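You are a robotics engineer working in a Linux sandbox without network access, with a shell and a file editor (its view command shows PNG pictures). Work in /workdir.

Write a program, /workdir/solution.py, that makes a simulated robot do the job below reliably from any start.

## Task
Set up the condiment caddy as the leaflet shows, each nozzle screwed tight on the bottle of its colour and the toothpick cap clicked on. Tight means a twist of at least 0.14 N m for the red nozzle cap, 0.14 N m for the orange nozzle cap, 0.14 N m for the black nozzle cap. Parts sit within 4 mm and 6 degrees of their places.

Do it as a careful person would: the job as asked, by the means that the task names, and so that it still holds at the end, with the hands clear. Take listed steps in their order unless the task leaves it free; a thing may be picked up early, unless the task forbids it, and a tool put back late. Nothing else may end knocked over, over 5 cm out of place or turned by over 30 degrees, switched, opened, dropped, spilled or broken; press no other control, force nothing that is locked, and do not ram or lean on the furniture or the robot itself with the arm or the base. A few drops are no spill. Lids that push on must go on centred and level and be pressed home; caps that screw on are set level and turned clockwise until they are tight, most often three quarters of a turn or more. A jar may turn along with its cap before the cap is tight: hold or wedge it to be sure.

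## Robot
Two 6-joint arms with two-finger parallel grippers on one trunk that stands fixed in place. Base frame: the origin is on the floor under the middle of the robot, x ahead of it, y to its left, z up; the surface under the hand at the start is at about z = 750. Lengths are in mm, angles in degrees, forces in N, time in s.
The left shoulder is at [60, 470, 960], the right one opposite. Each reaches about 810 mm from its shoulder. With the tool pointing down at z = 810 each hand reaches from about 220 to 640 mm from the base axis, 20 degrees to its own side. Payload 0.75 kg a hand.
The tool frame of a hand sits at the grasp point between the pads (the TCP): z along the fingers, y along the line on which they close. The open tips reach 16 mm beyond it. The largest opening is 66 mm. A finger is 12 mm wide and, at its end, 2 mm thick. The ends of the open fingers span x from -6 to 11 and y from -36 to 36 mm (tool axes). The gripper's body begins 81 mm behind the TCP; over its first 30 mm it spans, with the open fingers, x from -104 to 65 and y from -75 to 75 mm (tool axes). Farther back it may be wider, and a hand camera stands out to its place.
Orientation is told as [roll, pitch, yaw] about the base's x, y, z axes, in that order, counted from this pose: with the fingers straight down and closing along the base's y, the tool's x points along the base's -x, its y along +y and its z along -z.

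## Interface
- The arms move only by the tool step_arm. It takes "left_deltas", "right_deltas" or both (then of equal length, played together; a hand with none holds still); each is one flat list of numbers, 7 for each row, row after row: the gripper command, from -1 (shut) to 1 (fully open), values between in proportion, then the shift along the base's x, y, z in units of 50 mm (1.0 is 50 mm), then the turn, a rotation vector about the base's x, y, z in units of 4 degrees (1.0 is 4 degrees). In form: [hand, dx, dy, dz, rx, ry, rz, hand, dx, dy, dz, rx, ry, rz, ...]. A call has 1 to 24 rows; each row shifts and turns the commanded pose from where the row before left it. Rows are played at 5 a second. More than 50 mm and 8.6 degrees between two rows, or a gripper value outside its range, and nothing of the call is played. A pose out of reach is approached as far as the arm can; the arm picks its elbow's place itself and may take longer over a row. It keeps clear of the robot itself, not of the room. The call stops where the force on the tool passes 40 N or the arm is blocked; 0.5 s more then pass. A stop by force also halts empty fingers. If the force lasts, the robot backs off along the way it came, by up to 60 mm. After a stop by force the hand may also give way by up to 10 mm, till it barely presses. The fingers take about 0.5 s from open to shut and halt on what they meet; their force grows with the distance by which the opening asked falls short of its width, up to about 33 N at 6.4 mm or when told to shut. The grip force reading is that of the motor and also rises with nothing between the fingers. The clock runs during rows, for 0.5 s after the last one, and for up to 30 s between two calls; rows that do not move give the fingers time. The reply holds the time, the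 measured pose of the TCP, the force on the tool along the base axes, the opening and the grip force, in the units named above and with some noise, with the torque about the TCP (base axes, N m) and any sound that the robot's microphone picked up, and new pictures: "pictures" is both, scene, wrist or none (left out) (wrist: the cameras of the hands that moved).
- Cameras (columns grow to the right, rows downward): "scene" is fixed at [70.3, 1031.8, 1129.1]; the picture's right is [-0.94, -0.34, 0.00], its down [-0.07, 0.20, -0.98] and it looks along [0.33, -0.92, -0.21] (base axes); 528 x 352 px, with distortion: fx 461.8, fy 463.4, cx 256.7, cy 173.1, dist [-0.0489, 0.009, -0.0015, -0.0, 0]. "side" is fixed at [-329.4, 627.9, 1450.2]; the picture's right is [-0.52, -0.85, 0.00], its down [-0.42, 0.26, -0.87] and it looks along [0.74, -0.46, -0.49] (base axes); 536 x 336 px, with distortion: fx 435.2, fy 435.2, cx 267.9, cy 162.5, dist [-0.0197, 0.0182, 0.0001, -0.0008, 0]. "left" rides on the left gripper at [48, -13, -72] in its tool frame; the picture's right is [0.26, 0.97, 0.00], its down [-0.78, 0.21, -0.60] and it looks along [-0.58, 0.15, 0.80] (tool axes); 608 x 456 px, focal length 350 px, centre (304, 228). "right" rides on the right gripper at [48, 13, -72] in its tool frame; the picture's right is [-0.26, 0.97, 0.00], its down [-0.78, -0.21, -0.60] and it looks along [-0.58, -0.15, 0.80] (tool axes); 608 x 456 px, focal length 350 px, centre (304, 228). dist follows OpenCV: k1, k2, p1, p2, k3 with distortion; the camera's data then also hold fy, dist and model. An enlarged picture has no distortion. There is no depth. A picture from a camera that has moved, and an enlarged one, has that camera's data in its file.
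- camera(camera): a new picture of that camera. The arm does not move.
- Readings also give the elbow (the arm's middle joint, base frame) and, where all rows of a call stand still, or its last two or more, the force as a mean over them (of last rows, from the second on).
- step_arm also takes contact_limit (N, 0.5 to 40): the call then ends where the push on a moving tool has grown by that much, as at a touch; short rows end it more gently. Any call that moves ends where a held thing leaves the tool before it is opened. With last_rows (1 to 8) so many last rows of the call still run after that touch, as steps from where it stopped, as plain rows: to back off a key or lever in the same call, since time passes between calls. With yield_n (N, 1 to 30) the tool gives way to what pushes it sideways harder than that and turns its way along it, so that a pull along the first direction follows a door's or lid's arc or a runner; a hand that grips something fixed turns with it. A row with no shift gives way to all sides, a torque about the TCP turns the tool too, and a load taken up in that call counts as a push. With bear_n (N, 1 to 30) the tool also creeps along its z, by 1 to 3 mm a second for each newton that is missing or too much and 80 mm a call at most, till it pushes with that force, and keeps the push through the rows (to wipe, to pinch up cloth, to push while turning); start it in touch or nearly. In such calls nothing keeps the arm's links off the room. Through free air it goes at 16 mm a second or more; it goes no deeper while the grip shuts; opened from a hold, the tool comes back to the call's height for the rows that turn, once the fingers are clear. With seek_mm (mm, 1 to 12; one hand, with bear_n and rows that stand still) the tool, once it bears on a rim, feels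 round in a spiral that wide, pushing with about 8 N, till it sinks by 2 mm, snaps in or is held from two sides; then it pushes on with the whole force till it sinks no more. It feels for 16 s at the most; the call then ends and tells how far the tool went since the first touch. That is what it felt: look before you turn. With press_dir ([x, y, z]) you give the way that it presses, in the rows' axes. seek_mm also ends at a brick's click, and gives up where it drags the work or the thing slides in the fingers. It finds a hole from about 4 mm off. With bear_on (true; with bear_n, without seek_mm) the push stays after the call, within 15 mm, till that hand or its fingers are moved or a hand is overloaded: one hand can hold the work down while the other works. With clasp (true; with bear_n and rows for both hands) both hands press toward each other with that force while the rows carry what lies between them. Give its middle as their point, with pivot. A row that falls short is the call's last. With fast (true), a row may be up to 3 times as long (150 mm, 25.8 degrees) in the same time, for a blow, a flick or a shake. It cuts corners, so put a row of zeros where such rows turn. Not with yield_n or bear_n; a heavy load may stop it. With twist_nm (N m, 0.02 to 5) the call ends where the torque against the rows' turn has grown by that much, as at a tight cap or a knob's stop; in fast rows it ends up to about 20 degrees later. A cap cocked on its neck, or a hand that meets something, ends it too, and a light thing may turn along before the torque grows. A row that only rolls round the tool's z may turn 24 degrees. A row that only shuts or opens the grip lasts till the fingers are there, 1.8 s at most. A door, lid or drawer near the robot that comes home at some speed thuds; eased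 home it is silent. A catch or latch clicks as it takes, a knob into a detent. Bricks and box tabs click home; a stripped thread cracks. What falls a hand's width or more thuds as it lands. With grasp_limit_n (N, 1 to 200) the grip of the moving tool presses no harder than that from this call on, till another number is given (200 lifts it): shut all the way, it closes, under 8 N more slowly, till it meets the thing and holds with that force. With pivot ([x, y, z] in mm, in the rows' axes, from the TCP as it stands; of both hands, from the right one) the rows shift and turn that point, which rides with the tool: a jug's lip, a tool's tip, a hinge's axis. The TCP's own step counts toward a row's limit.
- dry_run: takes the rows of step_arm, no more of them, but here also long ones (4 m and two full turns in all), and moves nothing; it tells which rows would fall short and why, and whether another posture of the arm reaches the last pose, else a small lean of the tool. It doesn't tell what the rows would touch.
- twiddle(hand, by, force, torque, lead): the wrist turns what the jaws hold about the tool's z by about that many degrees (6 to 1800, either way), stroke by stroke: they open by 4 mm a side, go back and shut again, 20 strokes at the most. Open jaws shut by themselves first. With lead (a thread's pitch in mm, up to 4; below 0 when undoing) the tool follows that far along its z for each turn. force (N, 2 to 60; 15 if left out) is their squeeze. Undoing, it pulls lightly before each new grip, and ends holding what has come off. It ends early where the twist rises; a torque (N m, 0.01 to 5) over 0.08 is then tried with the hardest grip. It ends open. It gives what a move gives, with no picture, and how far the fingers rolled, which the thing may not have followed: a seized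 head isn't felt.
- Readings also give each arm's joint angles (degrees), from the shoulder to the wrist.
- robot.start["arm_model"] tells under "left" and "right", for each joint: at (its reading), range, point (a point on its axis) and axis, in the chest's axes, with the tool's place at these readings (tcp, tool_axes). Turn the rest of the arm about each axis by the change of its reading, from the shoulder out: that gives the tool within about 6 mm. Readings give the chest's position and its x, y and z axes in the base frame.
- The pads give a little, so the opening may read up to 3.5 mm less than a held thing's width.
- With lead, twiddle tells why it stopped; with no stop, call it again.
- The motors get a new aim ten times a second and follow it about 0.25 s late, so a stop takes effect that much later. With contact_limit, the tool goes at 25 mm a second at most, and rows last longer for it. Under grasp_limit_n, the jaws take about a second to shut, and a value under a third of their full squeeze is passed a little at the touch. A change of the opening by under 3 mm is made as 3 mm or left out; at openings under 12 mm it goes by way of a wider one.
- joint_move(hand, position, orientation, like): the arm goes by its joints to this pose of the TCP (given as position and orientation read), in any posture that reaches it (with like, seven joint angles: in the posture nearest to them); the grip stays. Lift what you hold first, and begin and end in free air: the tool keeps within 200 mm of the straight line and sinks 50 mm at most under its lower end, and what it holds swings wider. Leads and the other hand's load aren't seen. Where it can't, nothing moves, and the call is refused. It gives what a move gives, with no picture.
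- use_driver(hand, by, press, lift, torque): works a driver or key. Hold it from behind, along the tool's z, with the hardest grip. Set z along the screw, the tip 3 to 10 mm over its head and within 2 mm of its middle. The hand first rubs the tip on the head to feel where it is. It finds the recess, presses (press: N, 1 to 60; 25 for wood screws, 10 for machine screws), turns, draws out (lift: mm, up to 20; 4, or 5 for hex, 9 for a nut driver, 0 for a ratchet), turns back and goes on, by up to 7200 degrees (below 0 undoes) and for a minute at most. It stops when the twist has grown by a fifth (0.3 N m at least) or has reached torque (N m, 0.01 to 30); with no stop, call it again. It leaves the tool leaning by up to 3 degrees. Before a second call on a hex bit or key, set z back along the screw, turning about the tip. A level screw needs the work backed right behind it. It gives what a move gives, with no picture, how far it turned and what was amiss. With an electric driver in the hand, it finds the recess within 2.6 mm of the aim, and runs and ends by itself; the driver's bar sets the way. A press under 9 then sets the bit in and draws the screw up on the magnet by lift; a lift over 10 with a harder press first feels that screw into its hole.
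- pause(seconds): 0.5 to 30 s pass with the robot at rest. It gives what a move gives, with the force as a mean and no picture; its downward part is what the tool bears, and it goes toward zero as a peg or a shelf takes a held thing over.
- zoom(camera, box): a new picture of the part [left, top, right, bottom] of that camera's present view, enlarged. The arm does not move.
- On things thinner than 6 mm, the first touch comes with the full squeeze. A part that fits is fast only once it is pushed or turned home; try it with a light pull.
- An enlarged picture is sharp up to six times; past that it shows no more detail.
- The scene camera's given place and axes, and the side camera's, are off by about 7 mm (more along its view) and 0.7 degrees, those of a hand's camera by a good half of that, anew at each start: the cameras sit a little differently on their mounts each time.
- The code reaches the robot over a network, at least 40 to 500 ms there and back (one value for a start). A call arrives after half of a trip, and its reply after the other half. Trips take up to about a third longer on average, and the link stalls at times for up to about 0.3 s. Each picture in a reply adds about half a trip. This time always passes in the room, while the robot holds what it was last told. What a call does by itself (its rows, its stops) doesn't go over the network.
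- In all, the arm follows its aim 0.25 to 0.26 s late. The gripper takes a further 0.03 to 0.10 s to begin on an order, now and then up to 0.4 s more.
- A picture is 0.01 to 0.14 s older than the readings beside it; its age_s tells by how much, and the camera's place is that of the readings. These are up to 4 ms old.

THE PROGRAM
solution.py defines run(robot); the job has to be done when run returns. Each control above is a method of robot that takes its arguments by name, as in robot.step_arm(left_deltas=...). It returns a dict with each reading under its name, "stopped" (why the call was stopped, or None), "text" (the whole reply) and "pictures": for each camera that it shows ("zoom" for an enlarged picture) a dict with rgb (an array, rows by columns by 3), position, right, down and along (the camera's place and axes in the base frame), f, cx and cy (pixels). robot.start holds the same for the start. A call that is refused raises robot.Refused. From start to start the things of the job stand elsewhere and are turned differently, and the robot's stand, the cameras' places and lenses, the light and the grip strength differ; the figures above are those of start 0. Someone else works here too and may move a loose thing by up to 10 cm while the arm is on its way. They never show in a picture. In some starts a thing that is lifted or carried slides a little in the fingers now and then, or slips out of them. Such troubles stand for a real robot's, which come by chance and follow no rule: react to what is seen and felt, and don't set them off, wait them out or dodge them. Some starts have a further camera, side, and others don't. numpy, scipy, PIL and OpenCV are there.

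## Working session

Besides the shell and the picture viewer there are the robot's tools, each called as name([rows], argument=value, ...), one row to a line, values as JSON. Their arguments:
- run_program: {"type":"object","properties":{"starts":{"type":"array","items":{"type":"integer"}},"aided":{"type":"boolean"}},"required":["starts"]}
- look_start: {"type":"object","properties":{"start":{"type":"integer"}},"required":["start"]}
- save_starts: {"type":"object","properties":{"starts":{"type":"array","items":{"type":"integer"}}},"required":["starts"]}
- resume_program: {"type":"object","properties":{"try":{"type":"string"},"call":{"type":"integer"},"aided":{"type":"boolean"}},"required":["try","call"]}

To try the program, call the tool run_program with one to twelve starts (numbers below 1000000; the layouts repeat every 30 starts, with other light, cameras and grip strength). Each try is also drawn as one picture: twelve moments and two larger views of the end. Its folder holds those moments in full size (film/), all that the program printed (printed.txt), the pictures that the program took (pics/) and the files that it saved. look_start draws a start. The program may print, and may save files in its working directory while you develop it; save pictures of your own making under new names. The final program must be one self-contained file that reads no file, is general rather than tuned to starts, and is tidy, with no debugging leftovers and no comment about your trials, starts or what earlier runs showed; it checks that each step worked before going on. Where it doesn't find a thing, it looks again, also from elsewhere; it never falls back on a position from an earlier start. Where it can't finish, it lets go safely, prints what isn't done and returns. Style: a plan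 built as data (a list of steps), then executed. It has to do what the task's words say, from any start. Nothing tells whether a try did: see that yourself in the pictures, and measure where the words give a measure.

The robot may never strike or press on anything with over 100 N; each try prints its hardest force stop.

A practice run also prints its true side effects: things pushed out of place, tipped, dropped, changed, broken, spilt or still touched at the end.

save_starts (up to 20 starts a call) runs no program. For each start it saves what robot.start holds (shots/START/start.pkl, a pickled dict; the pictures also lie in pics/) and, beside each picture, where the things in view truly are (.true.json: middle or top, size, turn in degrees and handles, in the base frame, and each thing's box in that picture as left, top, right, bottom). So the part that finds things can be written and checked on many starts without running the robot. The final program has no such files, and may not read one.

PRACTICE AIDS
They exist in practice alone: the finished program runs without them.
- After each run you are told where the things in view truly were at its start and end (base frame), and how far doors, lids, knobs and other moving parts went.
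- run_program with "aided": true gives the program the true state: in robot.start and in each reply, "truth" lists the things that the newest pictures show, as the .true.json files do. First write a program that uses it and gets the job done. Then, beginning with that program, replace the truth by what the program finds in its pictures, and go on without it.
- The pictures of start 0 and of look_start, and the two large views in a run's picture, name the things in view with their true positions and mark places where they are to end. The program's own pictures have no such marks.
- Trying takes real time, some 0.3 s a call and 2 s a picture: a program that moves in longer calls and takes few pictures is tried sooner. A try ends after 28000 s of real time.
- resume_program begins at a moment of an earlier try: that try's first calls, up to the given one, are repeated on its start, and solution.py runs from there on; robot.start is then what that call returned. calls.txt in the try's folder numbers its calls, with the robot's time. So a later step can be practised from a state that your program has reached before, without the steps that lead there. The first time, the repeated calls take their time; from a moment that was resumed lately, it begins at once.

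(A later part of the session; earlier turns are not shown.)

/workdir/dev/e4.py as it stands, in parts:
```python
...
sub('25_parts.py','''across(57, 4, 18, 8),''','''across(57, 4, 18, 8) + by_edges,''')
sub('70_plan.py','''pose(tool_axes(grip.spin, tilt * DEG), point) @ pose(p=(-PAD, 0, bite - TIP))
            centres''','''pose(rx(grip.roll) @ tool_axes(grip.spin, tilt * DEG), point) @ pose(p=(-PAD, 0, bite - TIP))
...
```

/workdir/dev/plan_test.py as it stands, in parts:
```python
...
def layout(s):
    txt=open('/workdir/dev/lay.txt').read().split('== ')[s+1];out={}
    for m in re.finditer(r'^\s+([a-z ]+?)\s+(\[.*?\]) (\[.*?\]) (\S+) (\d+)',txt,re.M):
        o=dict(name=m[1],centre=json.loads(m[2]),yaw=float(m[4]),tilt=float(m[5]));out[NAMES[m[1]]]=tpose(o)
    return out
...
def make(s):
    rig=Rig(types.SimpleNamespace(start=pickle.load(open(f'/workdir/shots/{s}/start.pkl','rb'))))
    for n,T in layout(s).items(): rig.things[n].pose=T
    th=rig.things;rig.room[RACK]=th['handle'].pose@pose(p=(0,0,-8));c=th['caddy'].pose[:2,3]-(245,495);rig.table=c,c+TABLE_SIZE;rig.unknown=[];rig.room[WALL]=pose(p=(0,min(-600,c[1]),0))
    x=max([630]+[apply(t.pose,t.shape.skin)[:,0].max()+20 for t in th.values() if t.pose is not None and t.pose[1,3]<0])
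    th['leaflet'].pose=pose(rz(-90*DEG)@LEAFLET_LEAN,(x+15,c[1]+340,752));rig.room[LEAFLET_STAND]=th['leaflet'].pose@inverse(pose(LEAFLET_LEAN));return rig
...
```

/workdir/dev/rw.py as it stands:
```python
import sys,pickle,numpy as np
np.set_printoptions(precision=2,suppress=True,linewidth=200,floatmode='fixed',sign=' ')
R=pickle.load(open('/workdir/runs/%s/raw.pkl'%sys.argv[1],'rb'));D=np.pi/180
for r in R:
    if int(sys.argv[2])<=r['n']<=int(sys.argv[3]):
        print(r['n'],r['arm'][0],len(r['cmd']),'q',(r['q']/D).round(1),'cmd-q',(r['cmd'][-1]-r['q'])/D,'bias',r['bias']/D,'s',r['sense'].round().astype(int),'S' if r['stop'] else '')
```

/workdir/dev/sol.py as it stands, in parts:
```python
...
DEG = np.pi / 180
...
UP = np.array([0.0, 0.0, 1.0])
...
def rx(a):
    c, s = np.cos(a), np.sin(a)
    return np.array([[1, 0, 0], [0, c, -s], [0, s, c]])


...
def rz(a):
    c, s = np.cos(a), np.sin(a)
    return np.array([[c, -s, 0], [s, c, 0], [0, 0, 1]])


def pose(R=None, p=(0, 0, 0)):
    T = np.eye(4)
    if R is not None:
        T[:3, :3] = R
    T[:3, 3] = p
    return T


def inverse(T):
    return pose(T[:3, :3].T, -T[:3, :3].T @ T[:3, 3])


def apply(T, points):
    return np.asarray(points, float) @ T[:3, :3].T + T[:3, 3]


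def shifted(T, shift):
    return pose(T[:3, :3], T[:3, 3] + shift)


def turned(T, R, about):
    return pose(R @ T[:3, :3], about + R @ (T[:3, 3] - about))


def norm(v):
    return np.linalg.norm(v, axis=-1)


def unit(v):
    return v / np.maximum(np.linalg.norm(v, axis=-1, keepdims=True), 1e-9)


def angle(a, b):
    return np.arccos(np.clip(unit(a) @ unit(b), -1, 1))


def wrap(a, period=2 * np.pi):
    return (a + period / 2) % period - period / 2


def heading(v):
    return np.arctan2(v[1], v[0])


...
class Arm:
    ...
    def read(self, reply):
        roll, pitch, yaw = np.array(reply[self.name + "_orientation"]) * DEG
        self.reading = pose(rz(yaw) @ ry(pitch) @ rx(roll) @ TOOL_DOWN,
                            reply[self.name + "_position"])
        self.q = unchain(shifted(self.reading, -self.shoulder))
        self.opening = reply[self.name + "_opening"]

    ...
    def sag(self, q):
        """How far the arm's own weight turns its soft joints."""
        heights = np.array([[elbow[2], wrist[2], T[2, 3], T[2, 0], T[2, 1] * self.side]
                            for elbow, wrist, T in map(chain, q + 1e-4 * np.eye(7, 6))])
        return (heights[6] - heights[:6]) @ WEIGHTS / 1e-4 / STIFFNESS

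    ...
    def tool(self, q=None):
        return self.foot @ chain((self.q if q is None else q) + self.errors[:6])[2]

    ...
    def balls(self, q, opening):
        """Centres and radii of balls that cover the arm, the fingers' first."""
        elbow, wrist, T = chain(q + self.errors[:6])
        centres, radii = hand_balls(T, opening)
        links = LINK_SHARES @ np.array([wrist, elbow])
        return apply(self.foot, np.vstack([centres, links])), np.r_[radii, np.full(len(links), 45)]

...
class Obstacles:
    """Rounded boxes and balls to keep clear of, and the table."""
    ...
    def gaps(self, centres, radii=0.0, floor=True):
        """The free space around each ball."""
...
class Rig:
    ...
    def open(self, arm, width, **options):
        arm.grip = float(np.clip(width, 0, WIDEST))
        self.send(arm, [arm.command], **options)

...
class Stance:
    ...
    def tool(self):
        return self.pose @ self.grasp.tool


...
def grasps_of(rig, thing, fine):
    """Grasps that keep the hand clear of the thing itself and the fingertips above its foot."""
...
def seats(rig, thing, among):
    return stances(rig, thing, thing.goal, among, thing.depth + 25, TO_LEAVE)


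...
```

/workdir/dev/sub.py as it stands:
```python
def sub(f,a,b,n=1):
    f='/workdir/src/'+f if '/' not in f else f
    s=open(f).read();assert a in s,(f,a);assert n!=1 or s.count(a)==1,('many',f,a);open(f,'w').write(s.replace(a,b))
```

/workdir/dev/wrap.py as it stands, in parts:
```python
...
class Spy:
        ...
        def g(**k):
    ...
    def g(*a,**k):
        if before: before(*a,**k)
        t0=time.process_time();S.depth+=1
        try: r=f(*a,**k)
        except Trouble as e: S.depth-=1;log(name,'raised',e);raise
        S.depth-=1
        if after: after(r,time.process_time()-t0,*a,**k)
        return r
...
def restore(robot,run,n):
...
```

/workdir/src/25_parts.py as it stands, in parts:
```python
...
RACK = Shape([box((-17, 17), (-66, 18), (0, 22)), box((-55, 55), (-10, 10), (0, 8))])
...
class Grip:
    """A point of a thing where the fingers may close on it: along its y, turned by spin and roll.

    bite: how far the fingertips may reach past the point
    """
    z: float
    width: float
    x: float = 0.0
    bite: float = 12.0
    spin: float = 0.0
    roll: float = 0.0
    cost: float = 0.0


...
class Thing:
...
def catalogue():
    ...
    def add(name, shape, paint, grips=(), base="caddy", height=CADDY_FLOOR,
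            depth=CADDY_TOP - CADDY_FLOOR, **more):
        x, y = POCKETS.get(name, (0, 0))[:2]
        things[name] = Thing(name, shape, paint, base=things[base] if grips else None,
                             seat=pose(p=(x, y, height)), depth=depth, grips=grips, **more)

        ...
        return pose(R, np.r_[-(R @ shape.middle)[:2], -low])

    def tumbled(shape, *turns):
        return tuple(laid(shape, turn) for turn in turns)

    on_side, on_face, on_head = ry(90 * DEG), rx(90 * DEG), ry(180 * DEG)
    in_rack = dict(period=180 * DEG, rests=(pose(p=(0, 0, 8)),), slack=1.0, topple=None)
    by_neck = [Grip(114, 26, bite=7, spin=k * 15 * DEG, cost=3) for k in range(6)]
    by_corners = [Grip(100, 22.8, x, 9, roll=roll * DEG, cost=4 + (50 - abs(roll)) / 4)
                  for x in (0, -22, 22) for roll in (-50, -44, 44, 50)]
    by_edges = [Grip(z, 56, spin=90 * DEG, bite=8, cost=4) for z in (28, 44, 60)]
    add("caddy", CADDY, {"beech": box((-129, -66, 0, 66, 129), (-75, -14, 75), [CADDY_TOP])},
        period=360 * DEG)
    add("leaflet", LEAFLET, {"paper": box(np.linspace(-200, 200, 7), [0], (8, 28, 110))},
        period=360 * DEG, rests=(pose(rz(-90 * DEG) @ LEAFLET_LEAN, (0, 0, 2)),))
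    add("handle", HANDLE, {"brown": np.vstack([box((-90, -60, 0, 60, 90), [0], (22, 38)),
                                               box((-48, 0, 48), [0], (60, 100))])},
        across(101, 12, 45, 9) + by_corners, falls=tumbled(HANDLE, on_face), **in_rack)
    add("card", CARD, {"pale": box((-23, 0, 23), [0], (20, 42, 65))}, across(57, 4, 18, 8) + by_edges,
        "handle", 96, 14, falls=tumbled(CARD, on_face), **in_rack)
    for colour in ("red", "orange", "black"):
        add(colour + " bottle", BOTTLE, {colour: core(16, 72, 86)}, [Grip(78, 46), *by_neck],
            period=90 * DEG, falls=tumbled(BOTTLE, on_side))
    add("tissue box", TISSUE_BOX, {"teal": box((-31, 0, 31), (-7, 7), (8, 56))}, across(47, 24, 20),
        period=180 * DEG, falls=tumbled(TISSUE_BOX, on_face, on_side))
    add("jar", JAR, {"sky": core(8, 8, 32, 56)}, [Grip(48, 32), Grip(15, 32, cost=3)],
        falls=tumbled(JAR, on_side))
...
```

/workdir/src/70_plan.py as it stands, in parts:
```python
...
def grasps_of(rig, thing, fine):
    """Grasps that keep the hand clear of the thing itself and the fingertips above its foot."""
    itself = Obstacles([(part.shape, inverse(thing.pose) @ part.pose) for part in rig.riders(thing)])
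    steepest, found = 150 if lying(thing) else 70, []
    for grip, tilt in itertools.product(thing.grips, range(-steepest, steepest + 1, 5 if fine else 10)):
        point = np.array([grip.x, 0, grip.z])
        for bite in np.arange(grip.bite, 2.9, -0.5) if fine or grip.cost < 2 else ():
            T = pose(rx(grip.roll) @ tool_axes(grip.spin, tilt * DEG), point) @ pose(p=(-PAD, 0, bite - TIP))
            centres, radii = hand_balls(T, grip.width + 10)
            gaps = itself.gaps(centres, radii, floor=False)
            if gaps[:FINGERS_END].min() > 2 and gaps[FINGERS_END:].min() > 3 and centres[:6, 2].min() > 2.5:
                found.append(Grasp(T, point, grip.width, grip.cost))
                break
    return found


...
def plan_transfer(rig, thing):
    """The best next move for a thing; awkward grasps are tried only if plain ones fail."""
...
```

run_program(starts=[3,7,14,16], aided=true)

```text
start 3: the program ran to its end; ended at 349 s after 171 calls; force stops 0; side effects: none; picture: runs/029_start3/film.png
truly, at the start (base frame, mm): condiment caddy middle [525.0, -104.0, 767.0], turned 98.0 degrees; handle board middle [677.0, 192.0, 813.0], turned -122.0 degrees; table number middle [635.0, 219.0, 793.0], turned -122.0 degrees; chilli sauce bottle middle [441.0, 143.0, 810.0], turned 65.0 degrees; tomato sauce bottle middle [321.0, 210.0, 810.0], turned -90.0 degrees; soy sauce bottle middle [509.0, 351.0, 810.0], turned 92.0 degrees; relish pot middle [588.0, -314.0, 776.0], turned 32.0 degrees; pot lid middle [364.0, -348.0, 763.0], turned -167.0 degrees; chopstick cup middle [463.0, -298.0, 795.0], turned 133.0 degrees; chopstick bundle middle [368.0, -153.0, 763.0], turned 178.0 degrees; toothpick jar middle [296.0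, -231.0, 781.0], turned -31.0 degrees; tissue box middle [451.0, -456.0, 781.0], turned -150.0 degrees; red nozzle cap middle [396.0, 209.0, 762.0], turned -55.0 degrees; orange nozzle cap middle [387.0, -12.0, 762.0], turned 9.0 degrees; black nozzle cap middle [526.0, 140.0, 762.0], turned 139.0 degrees; toothpick jar cap middle [482.0, -372.0, 757.0], turned 152.0 degrees
truly, at the end (base frame, mm): condiment caddy middle [525.0, -104.0, 767.0], turned 98.0 degrees; handle board middle [525.0, -105.0, 813.0], turned -82.0 degrees; table number middle [525.0, -105.0, 889.0], turned 98.0 degrees; chilli sauce bottle middle [441.0, 143.0, 810.0], turned 65.0 degrees; tomato sauce bottle middle [321.0, 210.0, 810.0], turned -90.0 degrees; soy sauce bottle middle [427.0, 350.0, 773.0], turned 92.0 degrees; relish pot middle [588.0, -314.0, 776.0], turned 32.0 degrees; pot lid middle [364.0, -348.0, 763.0], turned -167.0 degrees; chopstick cup middle [463.0, -298.0, 795.0], turned 133.0 degrees; chopstick bundle middle [368.0, -153.0, 763.0], turned 178.0 degrees; toothpick jar middle [296.0, -231.0, 781.0], turned -31.0 degrees; tissue box middle [451.0, -456.0, 781.0], turned -150.0 degrees; red nozzle cap middle [396.0, 209.0, 762.0], turned -55.0 degrees; orange nozzle cap middle [387.0, -12.0, 762.0], turned 9.0 degrees; black nozzle cap middle [526.0, 140.0, 762.0], turned 139.0 degrees; toothpick jar cap middle [482.0, -372.0, 757.0], turned 152.0 degrees
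171 calls 348 s sim 594 s real 116 s cpu

start 7: the program ran to its end; ended at 676 s after 268 calls; force stops 0; side effects: none; picture: runs/029_start7/film.png
truly, at the start (base frame, mm): condiment caddy middle [586.0, -138.0, 767.0], turned -92.0 degrees; handle board middle [708.0, 163.0, 813.0], turned -112.0 degrees; table number middle [662.0, 182.0, 793.0], turned -112.0 degrees; chilli sauce bottle middle [408.0, 312.0, 810.0], turned -67.0 degrees; tomato sauce bottle middle [489.0, 244.0, 810.0], turned 178.0 degrees; soy sauce bottle middle [594.0, 48.0, 810.0], turned 35.0 degrees; relish pot middle [532.0, -335.0, 776.0], turned 99.0 degrees; pot lid middle [419.0, -372.0, 763.0], turned -24.0 degrees; chopstick cup middle [539.0, -473.0, 795.0], turned -122.0 degrees; chopstick bundle middle [433.0, -141.0, 763.0], turned 159.0 degrees; toothpick jar middle [742.0, -373.0, 781.0], turned -118.0 degrees; tissue box middle [400.0, -493.0, 781.0], turned -55.0 degrees; red nozzle cap middle [577.0, 285.0, 762.0], turned -1.0 degrees; orange nozzle cap middle [450.0, 93.0, 762.0], turned -12.0 degrees; black nozzle cap middle [473.0, 177.0, 762.0], turned 95.0 degrees; toothpick jar cap middle [756.0, -438.0, 757.0], turned -127.0 degrees
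truly, at the end (base frame, mm): condiment caddy middle [586.0, -138.0, 767.0], turned -92.0 degrees; handle board middle [731.0, 148.0, 776.0], turned -113.0 degrees; table number middle [680.0, 176.0, 793.0], turned -113.0 degrees; chilli sauce bottle middle [408.0, 312.0, 810.0], turned -67.0 degrees; tomato sauce bottle middle [489.0, 244.0, 810.0], turned 178.0 degrees; soy sauce bottle middle [594.0, 48.0, 810.0], turned 35.0 degrees; relish pot middle [532.0, -335.0, 776.0], turned 99.0 degrees; pot lid middle [419.0, -372.0, 763.0], turned -24.0 degrees; chopstick cup middle [539.0, -473.0, 795.0], turned -122.0 degrees; chopstick bundle middle [433.0, -141.0, 763.0], turned 159.0 degrees; toothpick jar middle [742.0, -373.0, 781.0], turned -118.0 degrees; tissue box middle [400.0, -493.0, 781.0], turned -55.0 degrees; red nozzle cap middle [577.0, 285.0, 762.0], turned -1.0 degrees; orange nozzle cap middle [450.0, 93.0, 762.0], turned -12.0 degrees; black nozzle cap middle [473.0, 177.0, 762.0], turned 95.0 degrees; toothpick jar cap middle [756.0, -438.0, 757.0], turned -127.0 degrees
Trouble: the handle is not where it should be.
Trouble: the handle is not to be found.
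Trouble: the handle is not to be found.
Trouble: the handle is not to be found.
Trouble: the handle is not to be found.
                                  ^^^^^^^^^^^^^^^^^^^^^^^^^^^^^^^
RuntimeError: dev abort

268 calls 676 s sim 994 s real 253 s cpu

start 14: the program ran to its end; ended at 716 s after 253 calls; force stops 0; side effects: none; picture: runs/029_start14/film.png
truly, at the start (base frame, mm): condiment caddy middle [561.0, -50.0, 767.0], turned 90.0 degrees; handle board middle [684.0, 215.0, 813.0], turned -91.0 degrees; table number middle [634.0, 216.0, 793.0], turned -91.0 degrees; chilli sauce bottle middle [418.0, 100.0, 810.0], turned 88.0 degrees; tomato sauce bottle middle [379.0, 176.0, 810.0], turned 8.0 degrees; soy sauce bottle middle [443.0, 271.0, 810.0], turned 172.0 degrees; relish pot middle [423.0, -132.0, 776.0], turned -103.0 degrees; pot lid middle [379.0, -298.0, 763.0], turned -37.0 degrees; chopstick cup middle [376.0, -205.0, 795.0], turned -94.0 degrees; chopstick bundle middle [302.0, 19.0, 763.0], turned -172.0 degrees; toothpick jar middle [508.0, -268.0, 781.0], turned 97.0 degrees; tissue box middle [561.0, -412.0, 781.0], turned 79.0 degrees; red nozzle cap middle [498.0, 152.0, 762.0], turned 143.0 degrees; orange nozzle cap middle [290.0, 173.0, 762.0], turned -128.0 degrees; black nozzle cap middle [424.0, -60.0, 762.0], turned -141.0 degrees; toothpick jar cap middle [306.0, -155.0, 757.0], turned -60.0 degrees
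truly, at the end (base frame, mm): condiment caddy middle [561.0, -50.0, 767.0], turned 90.0 degrees; handle board middle [734.0, 220.0, 800.0], turned -93.0 degrees; table number middle [719.0, 224.0, 793.0], turned -92.0 degrees; chilli sauce bottle middle [418.0, 100.0, 810.0], turned 88.0 degrees; tomato sauce bottle middle [379.0, 176.0, 810.0], turned 8.0 degrees; soy sauce bottle middle [443.0, 271.0, 810.0], turned 172.0 degrees; relish pot middle [423.0, -132.0, 776.0], turned -103.0 degrees; pot lid middle [379.0, -298.0, 763.0], turned -37.0 degrees; chopstick cup middle [376.0, -205.0, 795.0], turned -94.0 degrees; chopstick bundle middle [302.0, 19.0, 763.0], turned -172.0 degrees; toothpick jar middle [508.0, -268.0, 781.0], turned 97.0 degrees; tissue box middle [561.0, -412.0, 781.0], turned 79.0 degrees; red nozzle cap middle [498.0, 152.0, 762.0], turned 143.0 degrees; orange nozzle cap middle [290.0, 173.0, 762.0], turned -128.0 degrees; black nozzle cap middle [424.0, -60.0, 762.0], turned -141.0 degrees; toothpick jar cap middle [306.0, -155.0, 757.0], turned -60.0 degrees
Trouble: the handle is not where it should be.
Trouble: the handle is not to be found.
Trouble: the handle is not to be found.
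Trouble: the handle is not to be found.
Trouble: the handle is not to be found.
                                  ^^^^^^^^^^^^^^^^^^^^^^^^^^^^^^^
RuntimeError: dev abort

253 calls 715 s sim 959 s real 214 s cpu

start 16: the program ran to its end; ended at 694 s after 272 calls; force stops 0; side effects: cd handle on the floor; picture: runs/029_start16/film.png
truly, at the start (base frame, mm): condiment caddy middle [463.0, -61.0, 767.0], turned 90.0 degrees; handle board middle [688.0, 301.0, 813.0], turned -93.0 degrees; table number middle [638.0, 304.0, 793.0], turned -93.0 degrees; chilli sauce bottle middle [587.0, 152.0, 810.0], turned 125.0 degrees; tomato sauce bottle middle [339.0, 370.0, 810.0], turned 100.0 degrees; soy sauce bottle middle [486.0, 136.0, 810.0], turned -54.0 degrees; relish pot middle [541.0, -259.0, 776.0], turned 123.0 degrees; pot lid middle [634.0, -82.0, 763.0], turned -96.0 degrees; chopstick cup middle [434.0, -358.0, 795.0], turned -106.0 degrees; chopstick bundle middle [310.0, 0.0, 763.0], turned 177.0 degrees; toothpick jar middle [622.0, -259.0, 781.0], turned -129.0 degrees; tissue box middle [331.0, -309.0, 781.0], turned 106.0 degrees; red nozzle cap middle [503.0, 278.0, 762.0], turned 163.0 degrees; orange nozzle cap middle [434.0, 354.0, 762.0], turned -74.0 degrees; black nozzle cap middle [402.0, 183.0, 762.0], turned 1.0 degrees; toothpick jar cap middle [310.0, -175.0, 757.0], turned 84.0 degrees
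truly, at the end (base frame, mm): condiment caddy middle [463.0, -61.0, 767.0], turned 90.0 degrees; handle board middle [348.0, -134.0, 6.0], turned 175.0 degrees; table number middle [639.0, 304.0, 793.0], turned -93.0 degrees; chilli sauce bottle middle [587.0, 152.0, 810.0], turned 125.0 degrees; tomato sauce bottle middle [339.0, 370.0, 810.0], turned 100.0 degrees; soy sauce bottle middle [486.0, 136.0, 810.0], turned -54.0 degrees; relish pot middle [541.0, -259.0, 776.0], turned 123.0 degrees; pot lid middle [634.0, -82.0, 763.0], turned -96.0 degrees; chopstick cup middle [434.0, -358.0, 795.0], turned -106.0 degrees; chopstick bundle middle [310.0, 0.0, 763.0], turned 177.0 degrees; toothpick jar middle [622.0, -259.0, 781.0], turned -129.0 degrees; tissue box middle [331.0, -309.0, 781.0], turned 106.0 degrees; red nozzle cap middle [503.0, 278.0, 762.0], turned 163.0 degrees; orange nozzle cap middle [434.0, 354.0, 762.0], turned -74.0 degrees; black nozzle cap middle [402.0, 183.0, 762.0], turned 1.0 degrees; toothpick jar cap middle [310.0, -175.0, 757.0], turned 84.0 degrees
Trouble: the handle is not where it should be.
Trouble: the handle is not to be found.
Trouble: the handle is not to be found.
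Trouble: the handle is not to be found.
Trouble: the handle is not to be found.
                                  ^^^^^^^^^^^^^^^^^^^^^^^^^^^^^^^
RuntimeError: dev abort

272 calls 694 s sim 985 s real 233 s cpu
```

```bash
cd /workdir && for s in 3 7 14 16; do echo == $s; grep -v "recognise\|CHECKPOINT" runs/029_start$s/log.txt | awk 'NR>2' | cut -c1-175 | head -$([ $s = 3 ] && echo 60 || echo 16); done
```

```text
== 3
  62   128  PLAN handle 8.6 L tilt 52 z100 x22 w23 op 43 at [674. 201. 758.] lean 0 hands R tilt 10 z101 x-45 w12 op 32 at [365.  45. 876.] lean 28 3s
  65   163  v031 handle 0.54/238 0.46/201 0.34/260 d [ 1.3 -0.9 -0.4] [-0.   0.2 -0. ] err [ 3.3 -0.3 -0.4]
  67   166  v032 handle 0.52/257 0.43/225 0.32/278 d [ 0.2  0.4 -0.6] [ 0.   0.3 -0. ] err [ 3.5  0.1 -0.6]
  72   173  settled [-0.1  0.6  0.1]
  73   174  shut handle miss [ 0.4  0.7 -0.1] F [-13.3, 3.7, 3.6] M [-0.16, 0.2, -0.14] op 21.0
  75   176  v033 held handle True 0.67/170 False d [ 1.1  0.2 -0.1] [-0.2 -0.3 -0.6] err [ 3.8  0.2 -0.4] op 21.0
  75   176  ONWARD handle hands R tilt 10 z101 x-45 w12 op 32 at [365.  44. 876.] lean 28 0.7 0s
  77   182  v034 held handle True 0.63/172 False d [ 0.1  0.4 -0.5] [ 0.1 -0.  -0.2] err [ 3.1  2.3 -0.7] op 20.9
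  80   189  v035 handle 0.61/101 d [-2.2  3.2  0.7] [1.7 0.8 1.1] err [ 1.   5.4 -0.2]
  82   192  v036 handle 0.78/119 d [-1.3  4.5  1.9] [2.8 1.1 1.5] err [2.1 6.8 1.5]
  85   196  settled [ 0.2 -0.8  0. ]
  86   197  shut handle miss [0.9 0.2 0.2] F [-5.1, -8.8, -0.1] M [-0.04, -0.21, -0.07] op 12.1
  86   197  let go miss [ 2.1  3.9 -5.5] F [-1.6, 1.0, 1.0] M [0.23, 0.1, 0.08] op 20.9
  91   203  v037 held handle True 0.64/81 False d [-1.8  1.8 -2.7] [0.2 2.3 1.3] err [3.6 5.5 1.6] op 11.6
  91   203  ONWARD handle seat R tilt 12 z101 x-45 w12 op 26 at [526. -98. 758.] lean 0 0.3 0s
  96   222  watch [-241.   78.  129.] 0.4s
  98   222   v038,039 held handle True 0.64/375 False d [ 3.5 -4.8  3.1] [ 0.3 -2.3 -0.1] err [0.3 0.4 1.2] op 11.5
  98   222   v038,039 caddy 0.74/386 d [ 0.2 -0.   0.5] [-0.   0.  -0.2] err [ 0.2 -0.   0.5]
  98   222  lined [ 4.6 42.7  2.2] true off seat [-3.   0.7 42. ] tilt 2.0 yaw 0.0
 101   227  settled [ 0.2  0.6 -0.9]
 102   228  lowered 18.0 True h 17.6 miss [-0.3 -0.4 -0.5] F [1.8, 2.7, 2.8] M [-0.11, 0.22, 0.04] op 11.6
 103   230  lowered -2 True h 0.5 miss [ 0.5 -0.6  2.4] F [1.4, 0.6, 5.3] M [-0.44, 0.13, 0.12] op 11.6
 105   230   v040,041 held handle True 0.60/334 False d [-0.5 -0.  -0.2] [-0.1  0.4  0. ] err [-0.5  0.4  0.8] op 11.6
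 105   230   v040,041 caddy 0.70/402 d [ 0.1 -0.   0.4] [0.  0.  0.1] err [ 0.4 -0.1  0.4]
 105   230  lined [0.5 0.3 0.2] true off seat [-1.1 -0.9  0. ] tilt 0.0 yaw 0.0
 105   230  let go miss [ 0.5 -0.6  2.4] F [1.4, 0.6, 5.3] M [-0.44, 0.13, 0.12] op 11.6
 110   235   v042,043 caddy 0.76/444 d [-0.2 -0.   0.5] [0. 0. 0.] err [ 0.2 -0.1  0.5]
 110   235   v042,043 handle 0.57/369 0.41/384 0.37/351 d [ 0.3 -0.5  0.8] [-0.  -0.2 -0. ] err [0.7 0.4 0.8]
 110   235  CHECK handle True [0.6 0.  0. ] true off seat [-1.   0.1  0. ] tilt 0.0 yaw 0.0
 110   235  PLAN card 13.8 L tilt 20 z57 x18 w4 op 24 at [638. 222. 759.] lean 8 hands R tilt 40 z57 x-18 w4 op 24 at [400. -10. 904.] lean 10 4s
 113   248  v044 card 0.62/82 d [-0.2  1.4  0. ] [ 0.3  0.5 -1.2] err [1.7 0.4 0. ]
 115   250  v045 card 0.60/92 d [-0.5  0.1 -0.1] [0.3 0.1 0.1] err [ 1.1  0.5 -0.1]
 116   252  settled [-1.3  0.7 -0.4]
 117   253    MOVED card [635.0, 219.0, 793.0] 0 -> [637.0, 219.0, 794.0] 7
 117   253  shut card miss [-0.3  0.5 -0.1] F [-9.3, 6.3, 1.8] M [0.08, 0.08, 0.02] op 2.8
 119   255  v046 held card True 0.72/71 False d [-0.7 -0.1 -0.6] [ 0.1  1.  -0.3] err [ 1.1  0.  -0.6] op 2.8
 119   255  ONWARD card hands R tilt 40 z57 x-18 w4 op 24 at [401. -10. 904.] lean 10 0.6 0s
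 120   262    MOVED black bottle [509.0, 351.0, 810.0] 0 -> [427.0, 350.0, 773.0] 90
 122   266  v047 held card True 0.59/71 False d [-0.3  0.4 -0.6] [-0.1  0.8  0.2] err [-0.5  0.5 -1.6] op 2.8
 124   270  v048 card 0.81/60 d [ 0.2 -1.2  0. ] [-0.2 -0.2 -0.1] err [-0.2 -0.1 -0.7]
 126   273  v049 card 0.73/75 d [-0.2 -1.3  0.1] [-0.3 -0.  -0.2] err [-0.5 -0.3 -1.2]
 129   277  settled [ 0.6 -0.7 -0.3]
 130   278  shut card miss [ 1.   0.3 -0.2] F [-7.4, -7.2, 0.5] M [-0.07, -0.21, -0.06] op 2.8
 130   278  let go miss [-3.2  2.8 -6.6] F [-0.9, 1.3, 1.4] M [0.04, 0.1, -0.03] op 2.8
 135   285  v050 held card True 0.83/65 False d [ 0.1 -0.2 -0. ] [-0.2  0.1  0.3] err [ 0.2 -0.6  0.1] op 2.8
 135   285  ONWARD card seat R tilt 40 z57 x-18 w4 op 18 at [526. -99. 854.] lean 0 0.8 0s
 138   294  watch [-319.  133.  139.] 0.3s
 140   294   v051,052 held card True 0.62/198 False d [-0.1  0.8 -0. ] [ 0.6  0.2 -0.2] err [-0.5 -0.6 -0.2] op 2.8
 140   294   v051,052 handle 0.55/317 d [-1.  -0.1 -0.3] [0. 0. 0.] err [-0.3  0.3 -0.3]
 140   294  lined [ 1.4 31.1  0.9] true off seat [-1.2  1.3 31. ] tilt 1.0 yaw 0.0
 147   304  settled [-0.1  0.2  0.2]
 148   306  lowered 6 True h 6.6 miss [-0.5  0.2  0.7] F [2.0, 1.0, 4.7] M [-0.12, 0.18, 0.19] op 2.8
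 149   307  lowered -2 True h 0.6 miss [0.2 0.1 2.5] F [1.6, 0.4, 4.3] M [-0.14, 0.21, 0.23] op 2.8
 151   307   v053,054 held card True 0.82/121 False d [-0.5 -0.1 -0.1] [ 0.1  0.2 -0.1] err [-0.5 -0.7  0.1] op 2.8
 151   307   v053,054 handle 0.56/332 d [ 1.5 -0.6 -0.9] [-0.   0.  -0.3] err [ 0.2 -0.3 -0.9]
 151   307  lined [1.9 1.  0.3] true off seat [-1.1 -0.9  0. ] tilt 0.0 yaw 0.0
 151   307  let go miss [0.2 0.1 2.5] F [1.6, 0.4, 4.3] M [-0.14, 0.21, 0.23] op 2.8
 156   312   v055,056 handle 0.54/382 d [-0.7  0.2 -0.4] [ 0.1 -0.   0.4] err [ 0.5 -0.1 -0.4]
 156   312   v055,056 card 0.81/134 d [-1.1  0.3  0.1] [ 0.   0.1 -0.1] err [ 0.1 -0.   0.1]
 156   312  CHECK card True [0.5 0.  0.5] true off seat [0. 0. 0.] tilt 0.0 yaw 0.0
== 7
  61   119  PLAN handle 8.4 L tilt 53 z100 x22 w23 op 43 at [703. 166. 758.] lean 0 hands R tilt 20 z101 x-45 w12 op 32 at [384.  40. 868.] lean 24 1s
  64   156  v031 handle 0.46/228 0.36/197 0.27/257 d [ 0.4 -1.5 -0.5] [0.  0.  0.4] err [ 3.3 -1.5 -0.5]
  66   159  v032 handle 0.50/251 0.38/207 0.30/279 d [-0.1  0.4 -0.7] [0.1 0.1 0.2] err [ 3.3 -1.1 -0.7]
  67   161  settled [-1.1 -1.  -0.6]
  68   162  shut handle miss [-0.7 -1.3 -0.9] F [-14.1, 4.6, 3.0] M [0.07, -0.1, 0.13] op 21.3
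  69   164    MOVED card [662.0, 182.0, 793.0] 0 -> [685.0, 173.0, 793.0] 0
  69   164   send raised the handle is not where it should be
  69   164  play raised the handle is not where it should be
  69   164   RECOVER the handle is not where it should be False
  70   166     MOVED card [685.0, 173.0, 793.0] 0 -> [680.0, 177.0, 793.0] 0
  73   169  LOCATE handle
 120   288  locate raised the handle is not to be found
 120   288   RECOVER the handle is not to be found False
 122   303  LOCATE handle
 170   421  locate raised the handle is not to be found
 170   421   RECOVER the handle is not to be found False
== 14
  61   148  PLAN handle 8.8 L tilt 50 z100 x22 w23 op 43 at [682. 220. 758.] lean 0 hands R tilt 30 z101 x-45 w12 op 32 at [397.  30. 891.] lean 51 2s
  64   186  v031 handle 0.56/169 0.35/196 0.48/144 d [ 0.7 -0.3 -0.5] [-0.   0.4  0.3] err [-0.3 -0.3 -0.5]
  66   189  v032 handle 0.56/178 0.39/204 0.45/156 d [-0.7 -0.  -0.5] [-0.2  0.5 -0.4] err [-1.  -0.3 -0.5]
  67   192  settled [-0.3 -0.3 -0.8]
  68   194  shut handle miss [-0.2 -0.5 -0.8] F [-10.7, 6.1, 2.5] M [0.07, 0.04, 0.01] op 21.0
  69   196    MOVED card [634.0, 216.0, 793.0] 0 -> [732.0, 222.0, 793.0] 6
  69   196   send raised the handle is not where it should be
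  69   196  play raised the handle is not where it should be
  69   196   RECOVER the handle is not where it should be False
  70   197     MOVED card [732.0, 222.0, 793.0] 6 -> [719.0, 224.0, 793.0] 7
  73   202  LOCATE handle
 115   312  locate raised the handle is not to be found
 115   312   RECOVER the handle is not to be found False
 117   331  LOCATE handle
 163   461  locate raised the handle is not to be found
 163   461   RECOVER the handle is not to be found False
== 16
  61   129  PLAN handle 8.5 L tilt 51 z100 x22 w23 op 43 at [686. 309. 758.] lean 0 hands R tilt 15 z101 x-45 w12 op 32 at [379.  41. 882.] lean 43 3s
  64   165  v031 handle 0.56/175 0.34/202 0.49/142 d [ 0.4 -0.  -0.7] [0.2 0.1 0.2] err [ 3.2  0.5 -0.7]
  66   168  v032 handle 0.54/186 0.34/219 0.47/151 d [-0.6  0.  -0.4] [-0.   0.2 -0.1] err [ 2.6  0.5 -0.4]
  69   173  settled [ 0.1  0.2 -0.5]
  70   174  shut handle miss [ 0.7 -0.8 -1. ] F [-10.9, 5.5, 2.1] M [0.04, -0.05, -0.12] op 21.4
  72   176  v033 held handle True 0.66/137 False d [1.1 0.2 1.2] [-0.1 -1.1  0.9] err [ 2.3 -0.  -0.5] op 21.1
  72   176  ONWARD handle hands R tilt 10 z101 x-45 w12 op 32 at [334.  43. 938.] lean 24 0.6 0s
  73   183   send raised the handle is not where it should be
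  73   183  play raised the handle is not where it should be
  73   183   RECOVER the handle is not where it should be False
  75   185     MOVED handle [245.0, -7.0, 767.0] 79 -> [358.0, -74.0, 65.0] 7
  75   185     !!  ['heard: thud, thud, thud']
  75   185  LOCATE handle
  76   190     MOVED handle [358.0, -74.0, 65.0] 7 -> [348.0, -134.0, 6.0] 90
 122   299  locate raised the handle is not to be found
 122   299   RECOVER the handle is not to be found False
```

```bash
cd /workdir/dev && python3 - <<'E'
from sub import sub
import re
s=open('/workdir/src/25_parts.py').read()
a=s.index('    by_corners = [');b=s.index('    add("caddy",');s=s[:a]+s[b:]
s=s.replace(' + by_corners','').replace(' + by_edges','').replace('''    roll: float = 0.0
''','').replace('turned by spin and roll','turned by spin')
open('/workdir/src/25_parts.py','w').write(s)
sub('70_plan.py','rx(grip.roll) @ ','')
E
../build.sh; cat > hp.py <<'E'
from plan_test import *
import plan_test
for s in map(int,sys.argv[1:]):
  line=[]
  for sh,tu in((0,0),(38,0),(38,20)):
    rig=make(s);th=rig.things;out=[]
    for n,t in th.items():
        if t.grips and n not in('handle','card','chopsticks'): t.pose=t.goal;t.seated=True;t.on_base=t.seat
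    h=th['handle'];mid=(h.middle+th['card'].middle)/2;inw=unit((rig.arms[0].shoulder-mid)*(1-UP));off=wrap(heading(inw)-heading(h.pose[:3,0]),np.pi)
    M=shifted(turned(np.eye(4),rz(np.clip(off,-tu*DEG,tu*DEG)),mid),sh*inw)
    for n in('handle','card'): th[n].pose=M@th[n].pose
    rig.room[RACK]=M@rig.room[RACK];worst=0
    for n in ('handle','card'):
        t=th[n];t0=time.time()
        try:
            c,kind,a,b=plan_transfer(rig,t);st=round(angle(a.pose[:3,2],UP)/DEG);worst=max(worst,st,c-8);out.append('%s t%d s%d %s %.0f'%(n[0],a.grasp.tilt/DEG,st,kind,c))
        except Trouble as e: out.append(n+' FAIL');worst=99
        t.pose=t.goal;t.seated=True;t.on_base=t.seat
    line.append(', '.join(out))
    if sh==0 and worst<=0: break
  if len(line)>1: print(s,'off %.0f'%(off/DEG),'card nearer' if norm(layout(s)['card'][:3,3]-rig.arms[0].shoulder)<norm(layout(s)['handle'][:3,3]-rig.arms[0].shoulder) else 'card far',' | '.join(line),flush=True)
E
export OMP_NUM_THREADS=1; (python3 hp.py $(seq 0 12) > hp1.txt &  python3 hp.py $(seq 13 29) > hp2.txt; wait); cat hp1.txt hp2.txt; ls ../runs/029_start3/film | head -20
```

```text
3 off -82 card nearer h t45 s40 seat 45, c t14 s15 hands 20 | h t45 s22 seat 27, c t29 s0 hands 5 | h t50 s0 seat 4, c t59 s0 seat 4
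7 off 87 card nearer h t0 s40 hands 46, c t4 s22 hands 28 | h t0 s30 hands 35, c t14 s15 hands 20 | h t19 s22 hands 28, c t39 s0 hands 6
9 off 83 card nearer h t54 s22 seat 27, c t19 s0 hands 5 | h t54 s8 seat 13, c t19 s0 hands 5 | h t59 s0 seat 5, c t19 s0 hands 5
10 off 61 card nearer h t34 s15 hands 21, c t39 s0 hands 5 | h t50 s0 hands 7, c t29 s0 hands 5 | h t39 s0 hands 6, c t29 s0 hands 5
12 off 69 card nearer handle FAIL, c t59 s0 seat 3 | handle FAIL, c t59 s0 seat 3 | handle FAIL, c t59 s0 seat 3
13 off 44 card nearer handle FAIL, c t29 s0 hands 5 | handle FAIL, c t19 s0 hands 5 | handle FAIL, c t29 s0 hands 5
14 off 68 card nearer h t54 s22 seat 28, c t39 s0 hands 6 | h t54 s8 seat 13, c t70 s0 seat 5 | h t59 s0 seat 5, c t9 s0 hands 5
15 off 41 card nearer handle FAIL, c t19 s0 seat 1 | handle FAIL, c t19 s0 seat 1 | handle FAIL, c t19 s0 seat 0
16 off 77 card nearer h t34 s22 seat 25, c t39 s0 seat 2 | h t34 s8 seat 11, c t39 s0 seat 2 | h t39 s0 seat 3, c t39 s0 seat 2
22 off -83 card nearer h t29 s8 hands 13, c t50 s0 seat 3 | h t29 s0 hands 5, c t59 s0 seat 3 | h t29 s0 hands 5, c t50 s0 seat 3
26 off 79 card nearer h t39 s0 hands 9, c t50 s0 seat 2 | h t29 s0 hands 5, c t50 s0 seat 2 | h t29 s0 hands 5, c t50 s0 seat 2
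00_0s.png
01_16s.png
02_35s.png
03_61s.png
04_80s.png
05_102s.png
06_125s.png
07_182s.png
08_215s.png
09_262s.png
10_310s.png
11_349s.png
```

```bash
cd /workdir/dev && cat > hp3.py <<'E'
from plan_test import *
for s in map(int,sys.argv[1:]):
  for sink in (1,0.7,0):
    rig=make(s);th=rig.things;out=[]
    for n,t in th.items():
        if t.grips and n not in('handle','card','chopsticks'): t.pose=shifted(t.goal,-t.sink*sink*UP);t.seated=True;t.on_base=t.seat
    t=th['handle'];g=grasps_of(rig,t,True);ev=list(itertools.product(rig.arms,g))
    f=lambda d:' '.join('%s:x%dt%d=%.1f'%(k[0].name[0],k[1].point[0],round(k[1].tilt/DEG),v.cost) for k,v in sorted(d.items(),key=lambda i:i[1].cost)[:6])
    pl=seats(rig,t,ev)
    print(s,sink,len(pl),'places',f(pl))
E
OMP_NUM_THREADS=1 python3 hp3.py 12 13 15 0 26 29; grep -h "PLAN handle\|ONWARD handle seat" ../runs/025_start12/log.txt | head -3; python3 rw.py 029_start3 119 121 | head -60
```

```text
12 1 13 places r:x-45t15=2.4 r:x0t15=2.4 r:x45t15=2.6 r:x-45t20=2.6 r:x-45t10=2.6 r:x45t10=2.7
12 0.7 6 places r:x45t15=2.7 r:x0t15=2.8 r:x-45t20=3.0 r:x-45t15=3.0 r:x-45t25=3.5 r:x45t20=3.9
12 0 0 places 
13 1 10 places r:x-45t15=2.4 r:x-45t20=2.5 r:x-45t10=2.6 r:x45t15=2.7 r:x45t10=2.9 r:x-45t25=3.1
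13 0.7 5 places r:x45t15=2.8 r:x-45t20=2.9 r:x-45t15=3.0 r:x-45t25=3.5 r:x45t20=4.0
13 0 0 places 
15 1 19 places l:x0t15=2.2 l:x0t10=2.4 l:x-45t15=2.4 l:x45t15=2.5 l:x-45t20=2.6 l:x-45t10=2.6
15 0.7 10 places l:x0t10=2.5 l:x0t15=2.5 l:x45t15=2.7 l:x-45t20=3.0 l:x-45t15=3.1 r:x-45t20=3.2
15 0 0 places 
0 1 34 places r:x0t0=1.7 r:x45t30=1.9 r:x0t5=1.9 r:x45t35=1.9 r:x45t25=2.1 r:x45t40=2.1
0 0.7 29 places r:x0t0=1.9 r:x45t35=1.9 r:x0t5=2.0 r:x45t40=2.1 r:x45t30=2.1 r:x45t45=2.3
0 0 22 places r:x45t35=2.0 r:x45t40=2.1 r:x0t5=2.1 r:x0t0=2.2 r:x45t45=2.3 r:x45t30=2.5
26 1 35 places r:x45t30=1.9 r:x45t35=1.9 r:x0t5=2.0 r:x45t25=2.1 r:x45t40=2.1 r:x0t15=2.1
26 0.7 29 places r:x45t35=1.9 r:x0t5=2.1 r:x45t40=2.1 r:x45t30=2.1 r:x45t45=2.3 r:x-45t40=2.3
26 0 22 places r:x45t35=2.0 r:x45t40=2.1 r:x0t5=2.2 r:x45t45=2.3 r:x45t30=2.5 r:x45t50=2.5
29 1 34 places r:x0t0=1.7 r:x45t30=1.9 r:x0t5=1.9 r:x45t35=1.9 r:x45t25=2.0 r:x45t40=2.1
29 0.7 29 places r:x0t0=1.9 r:x45t35=1.9 r:x0t5=2.0 r:x45t40=2.1 r:x45t30=2.1 r:x45t45=2.3
29 0 22 places r:x45t35=2.0 r:x45t40=2.1 r:x0t5=2.1 r:x0t0=2.2 r:x45t45=2.3 r:x45t30=2.5
 604   950  PLAN handle 6.5 L tilt 50 z101 x0 op 32 at [644. 279. 758.] hands R tilt 20 z101 x-45 op 32 at [330.  48. 938.] 0s
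 637   998  ONWARD handle seat R tilt 19 z101 x-45 op 21 at [499. -50. 758.] 1.5 0s
121 l 43 q [ -47.10   26.30   77.10  -23.00   53.00 -131.80] cmd-q [ 0.33 -0.94  0.78 -0.81 -0.47  0.54] bias [-0.15 -1.32  2.21  0.53 -1.10 -0.94] s [-1  1  1  1 -1 -1] 
```

View /workdir/runs/029_start3/film/09_262s.png

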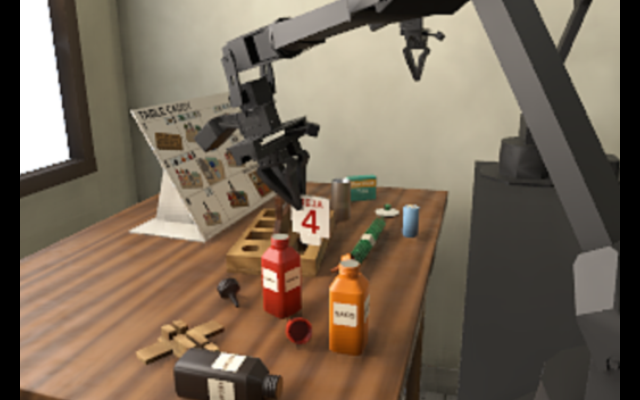

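```bash
cd /workdir/dev && cat > gp.py <<'E'
"""gp.py RUN ck call thing : gap of commanded path to a thing"""
from wrap import *
import types
run,ck,n,name=sys.argv[1],int(sys.argv[2]),int(sys.argv[3]),sys.argv[4]
rig=restore(types.SimpleNamespace(start={},Refused=None),run,ck)
r=[x for x in pickle.load(open(f'/workdir/runs/{run}/raw.pkl','rb')) if x['n']==n][0]
arm=[a for a in rig.arms if a.name==r['arm']][0];t=rig.things[name];ob=Obstacles([(t.shape,t.pose)]);print(t.middle,r['load'])
for k,c in enumerate(r['cmd']):
    q=c+arm.sag(c)-r['bias'];C,R=arm.balls(q,4);g=ob.gaps(C,R,floor=False);i=g.argmin()
    if g[i]<70: print(k,(q/DEG).round(1),arm.tool(q)[:3,3].round(),'gap %.0f'%g[i],apply(inverse(arm.tool(q)),C[i]).round(),R[i])
E
ls ../runs/029_start3/ck_*; python3 gp.py 029_start3 62 121 'black bottle'; rm -f log.txt
```

```text
../runs/029_start3/ck_110.pkl
../runs/029_start3/ck_156.pkl
../runs/029_start3/ck_62.pkl
[502.95 355.92 810.  ] card
0 [-32.3  56.5  38.5  21.   74.1  82.3] [617. 211. 863.] gap 54 [   4.  -49. -210.] 45.0
1 [-32.2  55.4  40.3  21.3  73.7  81.4] [615. 214. 865.] gap 54 [   5.  -49. -211.] 45.0
2 [-32.1  54.2  42.1  21.4  73.3  80.6] [613. 218. 868.] gap 54 [   5.  -48. -211.] 45.0
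3 [-31.9  52.8  44.   21.5  73.   79.9] [611. 221. 872.] gap 54 [   6.  -48. -211.] 45.0
4 [-31.7  51.2  46.2  21.6  72.7  79.1] [607. 226. 876.] gap 54 [   7.  -48. -212.] 45.0
5 [-31.5  49.4  48.8  21.8  72.3  78.1] [603. 231. 881.] gap 54 [   8.  -48. -212.] 45.0
6 [-31.2  47.3  51.8  21.9  71.8  77. ] [598. 238. 886.] gap 54 [   9.  -48. -212.] 45.0
7 [-30.9  44.7  55.3  22.1  71.2  75.6] [591. 246. 893.] gap 54 [  10.  -47. -213.] 45.0
8 [-30.6  41.6  59.6  22.3  70.5  73.9] [582. 256. 900.] gap 54 [  11.  -47. -213.] 45.0
9 [-30.1  37.9  64.8  22.5  69.7  72. ] [571. 268. 908.] gap 54 [  13.  -46. -214.] 45.0
10 [-30.3  35.6  67.8  21.7  71.2  67.2] [554. 272. 912.] gap 54 [  16.  -45. -213.] 45.0
11 [-30.9  35.2  67.9  20.3  74.3  59.9] [541. 270. 914.] gap 54 [  22.  -44. -210.] 45.0
12 [-31.4  34.8  68.1  18.5  77.2  52.7] [527. 267. 915.] gap 54 [  28.  -41. -208.] 45.0
13 [-31.9  34.3  68.2  16.5  79.8  45.5] [513. 262. 917.] gap 54 [  33.  -37. -205.] 45.0
14 [-32.5  33.9  68.4  14.2  82.3  38.2] [500. 257. 919.] gap 54 [  38.  -33. -203.] 45.0
15 [-33.   33.5  68.5  11.7  84.5  30.9] [486. 250. 921.] gap 54 [  42.  -28. -201.] 45.0
16 [-33.5  33.1  68.7   9.   86.4  23.5] [473. 242. 923.] gap 54 [  45.  -22. -200.] 45.0
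17 [-34.   32.7  68.8   6.1  87.9  16. ] [461. 233. 926.] gap 54 [  47.  -16. -198.] 45.0
18 [-34.5  32.3  68.9   3.1  89.1   8.5] [449. 224. 929.] gap 54 [  49.  -10. -197.] 45.0
19 [-35.   31.9  69.1   0.   89.9   0.9] [438. 213. 932.] gap 54 [  50.   -3. -197.] 45.0
20 [-35.5  31.6  69.2  -3.1  90.4  -6.8] [428. 202. 935.] gap 54 [  50.    3. -196.] 45.0
21 [-36.   31.2  69.3  -6.2  90.4 -14.5] [419. 190. 938.] gap 54 [  49.   10. -196.] 45.0
22 [-36.5  30.8  69.5  -9.3  89.8 -22.1] [413. 178. 942.] gap 54 [  47.   16. -197.] 45.0
23 [-36.9  30.4  69.6 -12.3  89.1 -29.8] [406. 165. 946.] gap 54 [  45.   23. -197.] 45.0
24 [-37.4  30.   69.8 -15.1  88.1 -37.5] [400. 152. 950.] gap 54 [  41.   28. -198.] 45.0
25 [-37.9  29.6  69.9 -17.7  86.7 -45.1] [396. 140. 954.] gap 54 [  37.   34. -199.] 45.0
26 [-38.4  29.2  70.  -20.1  85.1 -52.7] [393. 127. 959.] gap 54 [  32.   38. -201.] 45.0
27 [-38.9  28.8  70.2 -22.3  83.1 -60.3] [390. 115. 963.] gap 54 [  27.   42. -203.] 45.0
28 [-39.5  28.4  70.3 -24.1  81.  -67.9] [389. 103. 968.] gap 54 [  21.   45. -204.] 45.0
29 [-40.   28.   70.5 -25.6  78.7 -75.5] [389.  92. 973.] gap 54 [  15.   47. -206.] 45.0
30 [-40.5  27.6  70.6 -26.8  76.2 -83.1] [390.  81. 977.] gap 54 [   8.   49. -209.] 45.0
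31 [-41.   27.2  70.8 -27.6  73.6 -90.8] [392.  72. 982.] gap 54 [   2.   49. -211.] 45.0
32 [-41.6  26.8  70.9 -28.   70.9 -98.7] [395.  63. 986.] gap 54 [  -5.   48. -213.] 45.0
33 [ -42.1   26.3   71.1  -27.9   68.3 -106.7] [398.  55. 990.] gap 54 [ -11.   46. -215.] 45.0
34 [ -42.7   25.9   71.2  -27.2   65.7 -115. ] [402.  49. 994.] gap 54 [ -18.   43. -217.] 45.0
35 [ -44.1   26.7   72.8  -26.1   61.2 -122. ] [402.  39. 978.] gap 54 [ -22.   40. -221.] 45.0
36 [ -46.6   27.8   76.   -23.9   53.9 -130.2] [398.  25. 952.] gap 54 [ -26.   34. -227.] 45.0
37 [ -46.6   27.8   76.   -23.9   53.9 -130.2] [398.  25. 952.] gap 54 [ -26.   34. -227.] 45.0
38 [ -46.6   27.8   76.   -23.9   53.9 -130.2] [398.  25. 952.] gap 54 [ -26.   34. -227.] 45.0
39 [ -46.6   27.8   76.   -23.9   53.9 -130.2] [398.  25. 952.] gap 54 [ -26.   34. -227.] 45.0
40 [ -46.6   27.8   76.   -23.9   53.9 -130.2] [398.  25. 952.] gap 54 [ -26.   34. -227.] 45.0
41 [ -46.6   27.8   76.   -23.9   53.9 -130.2] [398.  25. 952.] gap 54 [ -26.   34. -227.] 45.0
42 [ -46.6   27.8   76.   -23.9   53.9 -130.2] [398.  25. 952.] gap 54 [ -26.   34. -227.] 45.0
```

```bash
cd /workdir/dev && python3 - <<'E'
import cv2,numpy as np,glob
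f=sorted(glob.glob('/workdir/runs/029_start3/film/*'))
ims=[cv2.resize(cv2.imread(f[k]),(480,300)) for k in (5,6,7,8)]
cv2.imwrite('t.png',np.vstack([np.hstack(ims[:2]),np.hstack(ims[2:])]))
E
sed -i 's/if g\[i\]<70/if g[i]<50/' gp.py; sed -n 108,123p ../runs/029_start3/calls.txt | cut -c1-110
```

```text
108 234.7 s step_arm
109 234.8 s camera
110 234.9 s zoom
111 242.8 s step_arm
112 247.9 s step_arm
113 248.0 s camera
114 250.5 s step_arm
115 250.6 s camera
116 252.4 s step_arm
117 253.4 s step_arm
118 255.4 s step_arm
119 255.5 s camera
120 262.1 s step_arm
121 266.4 s step_arm
122 266.5 s camera
123 270.5 s step_arm
```

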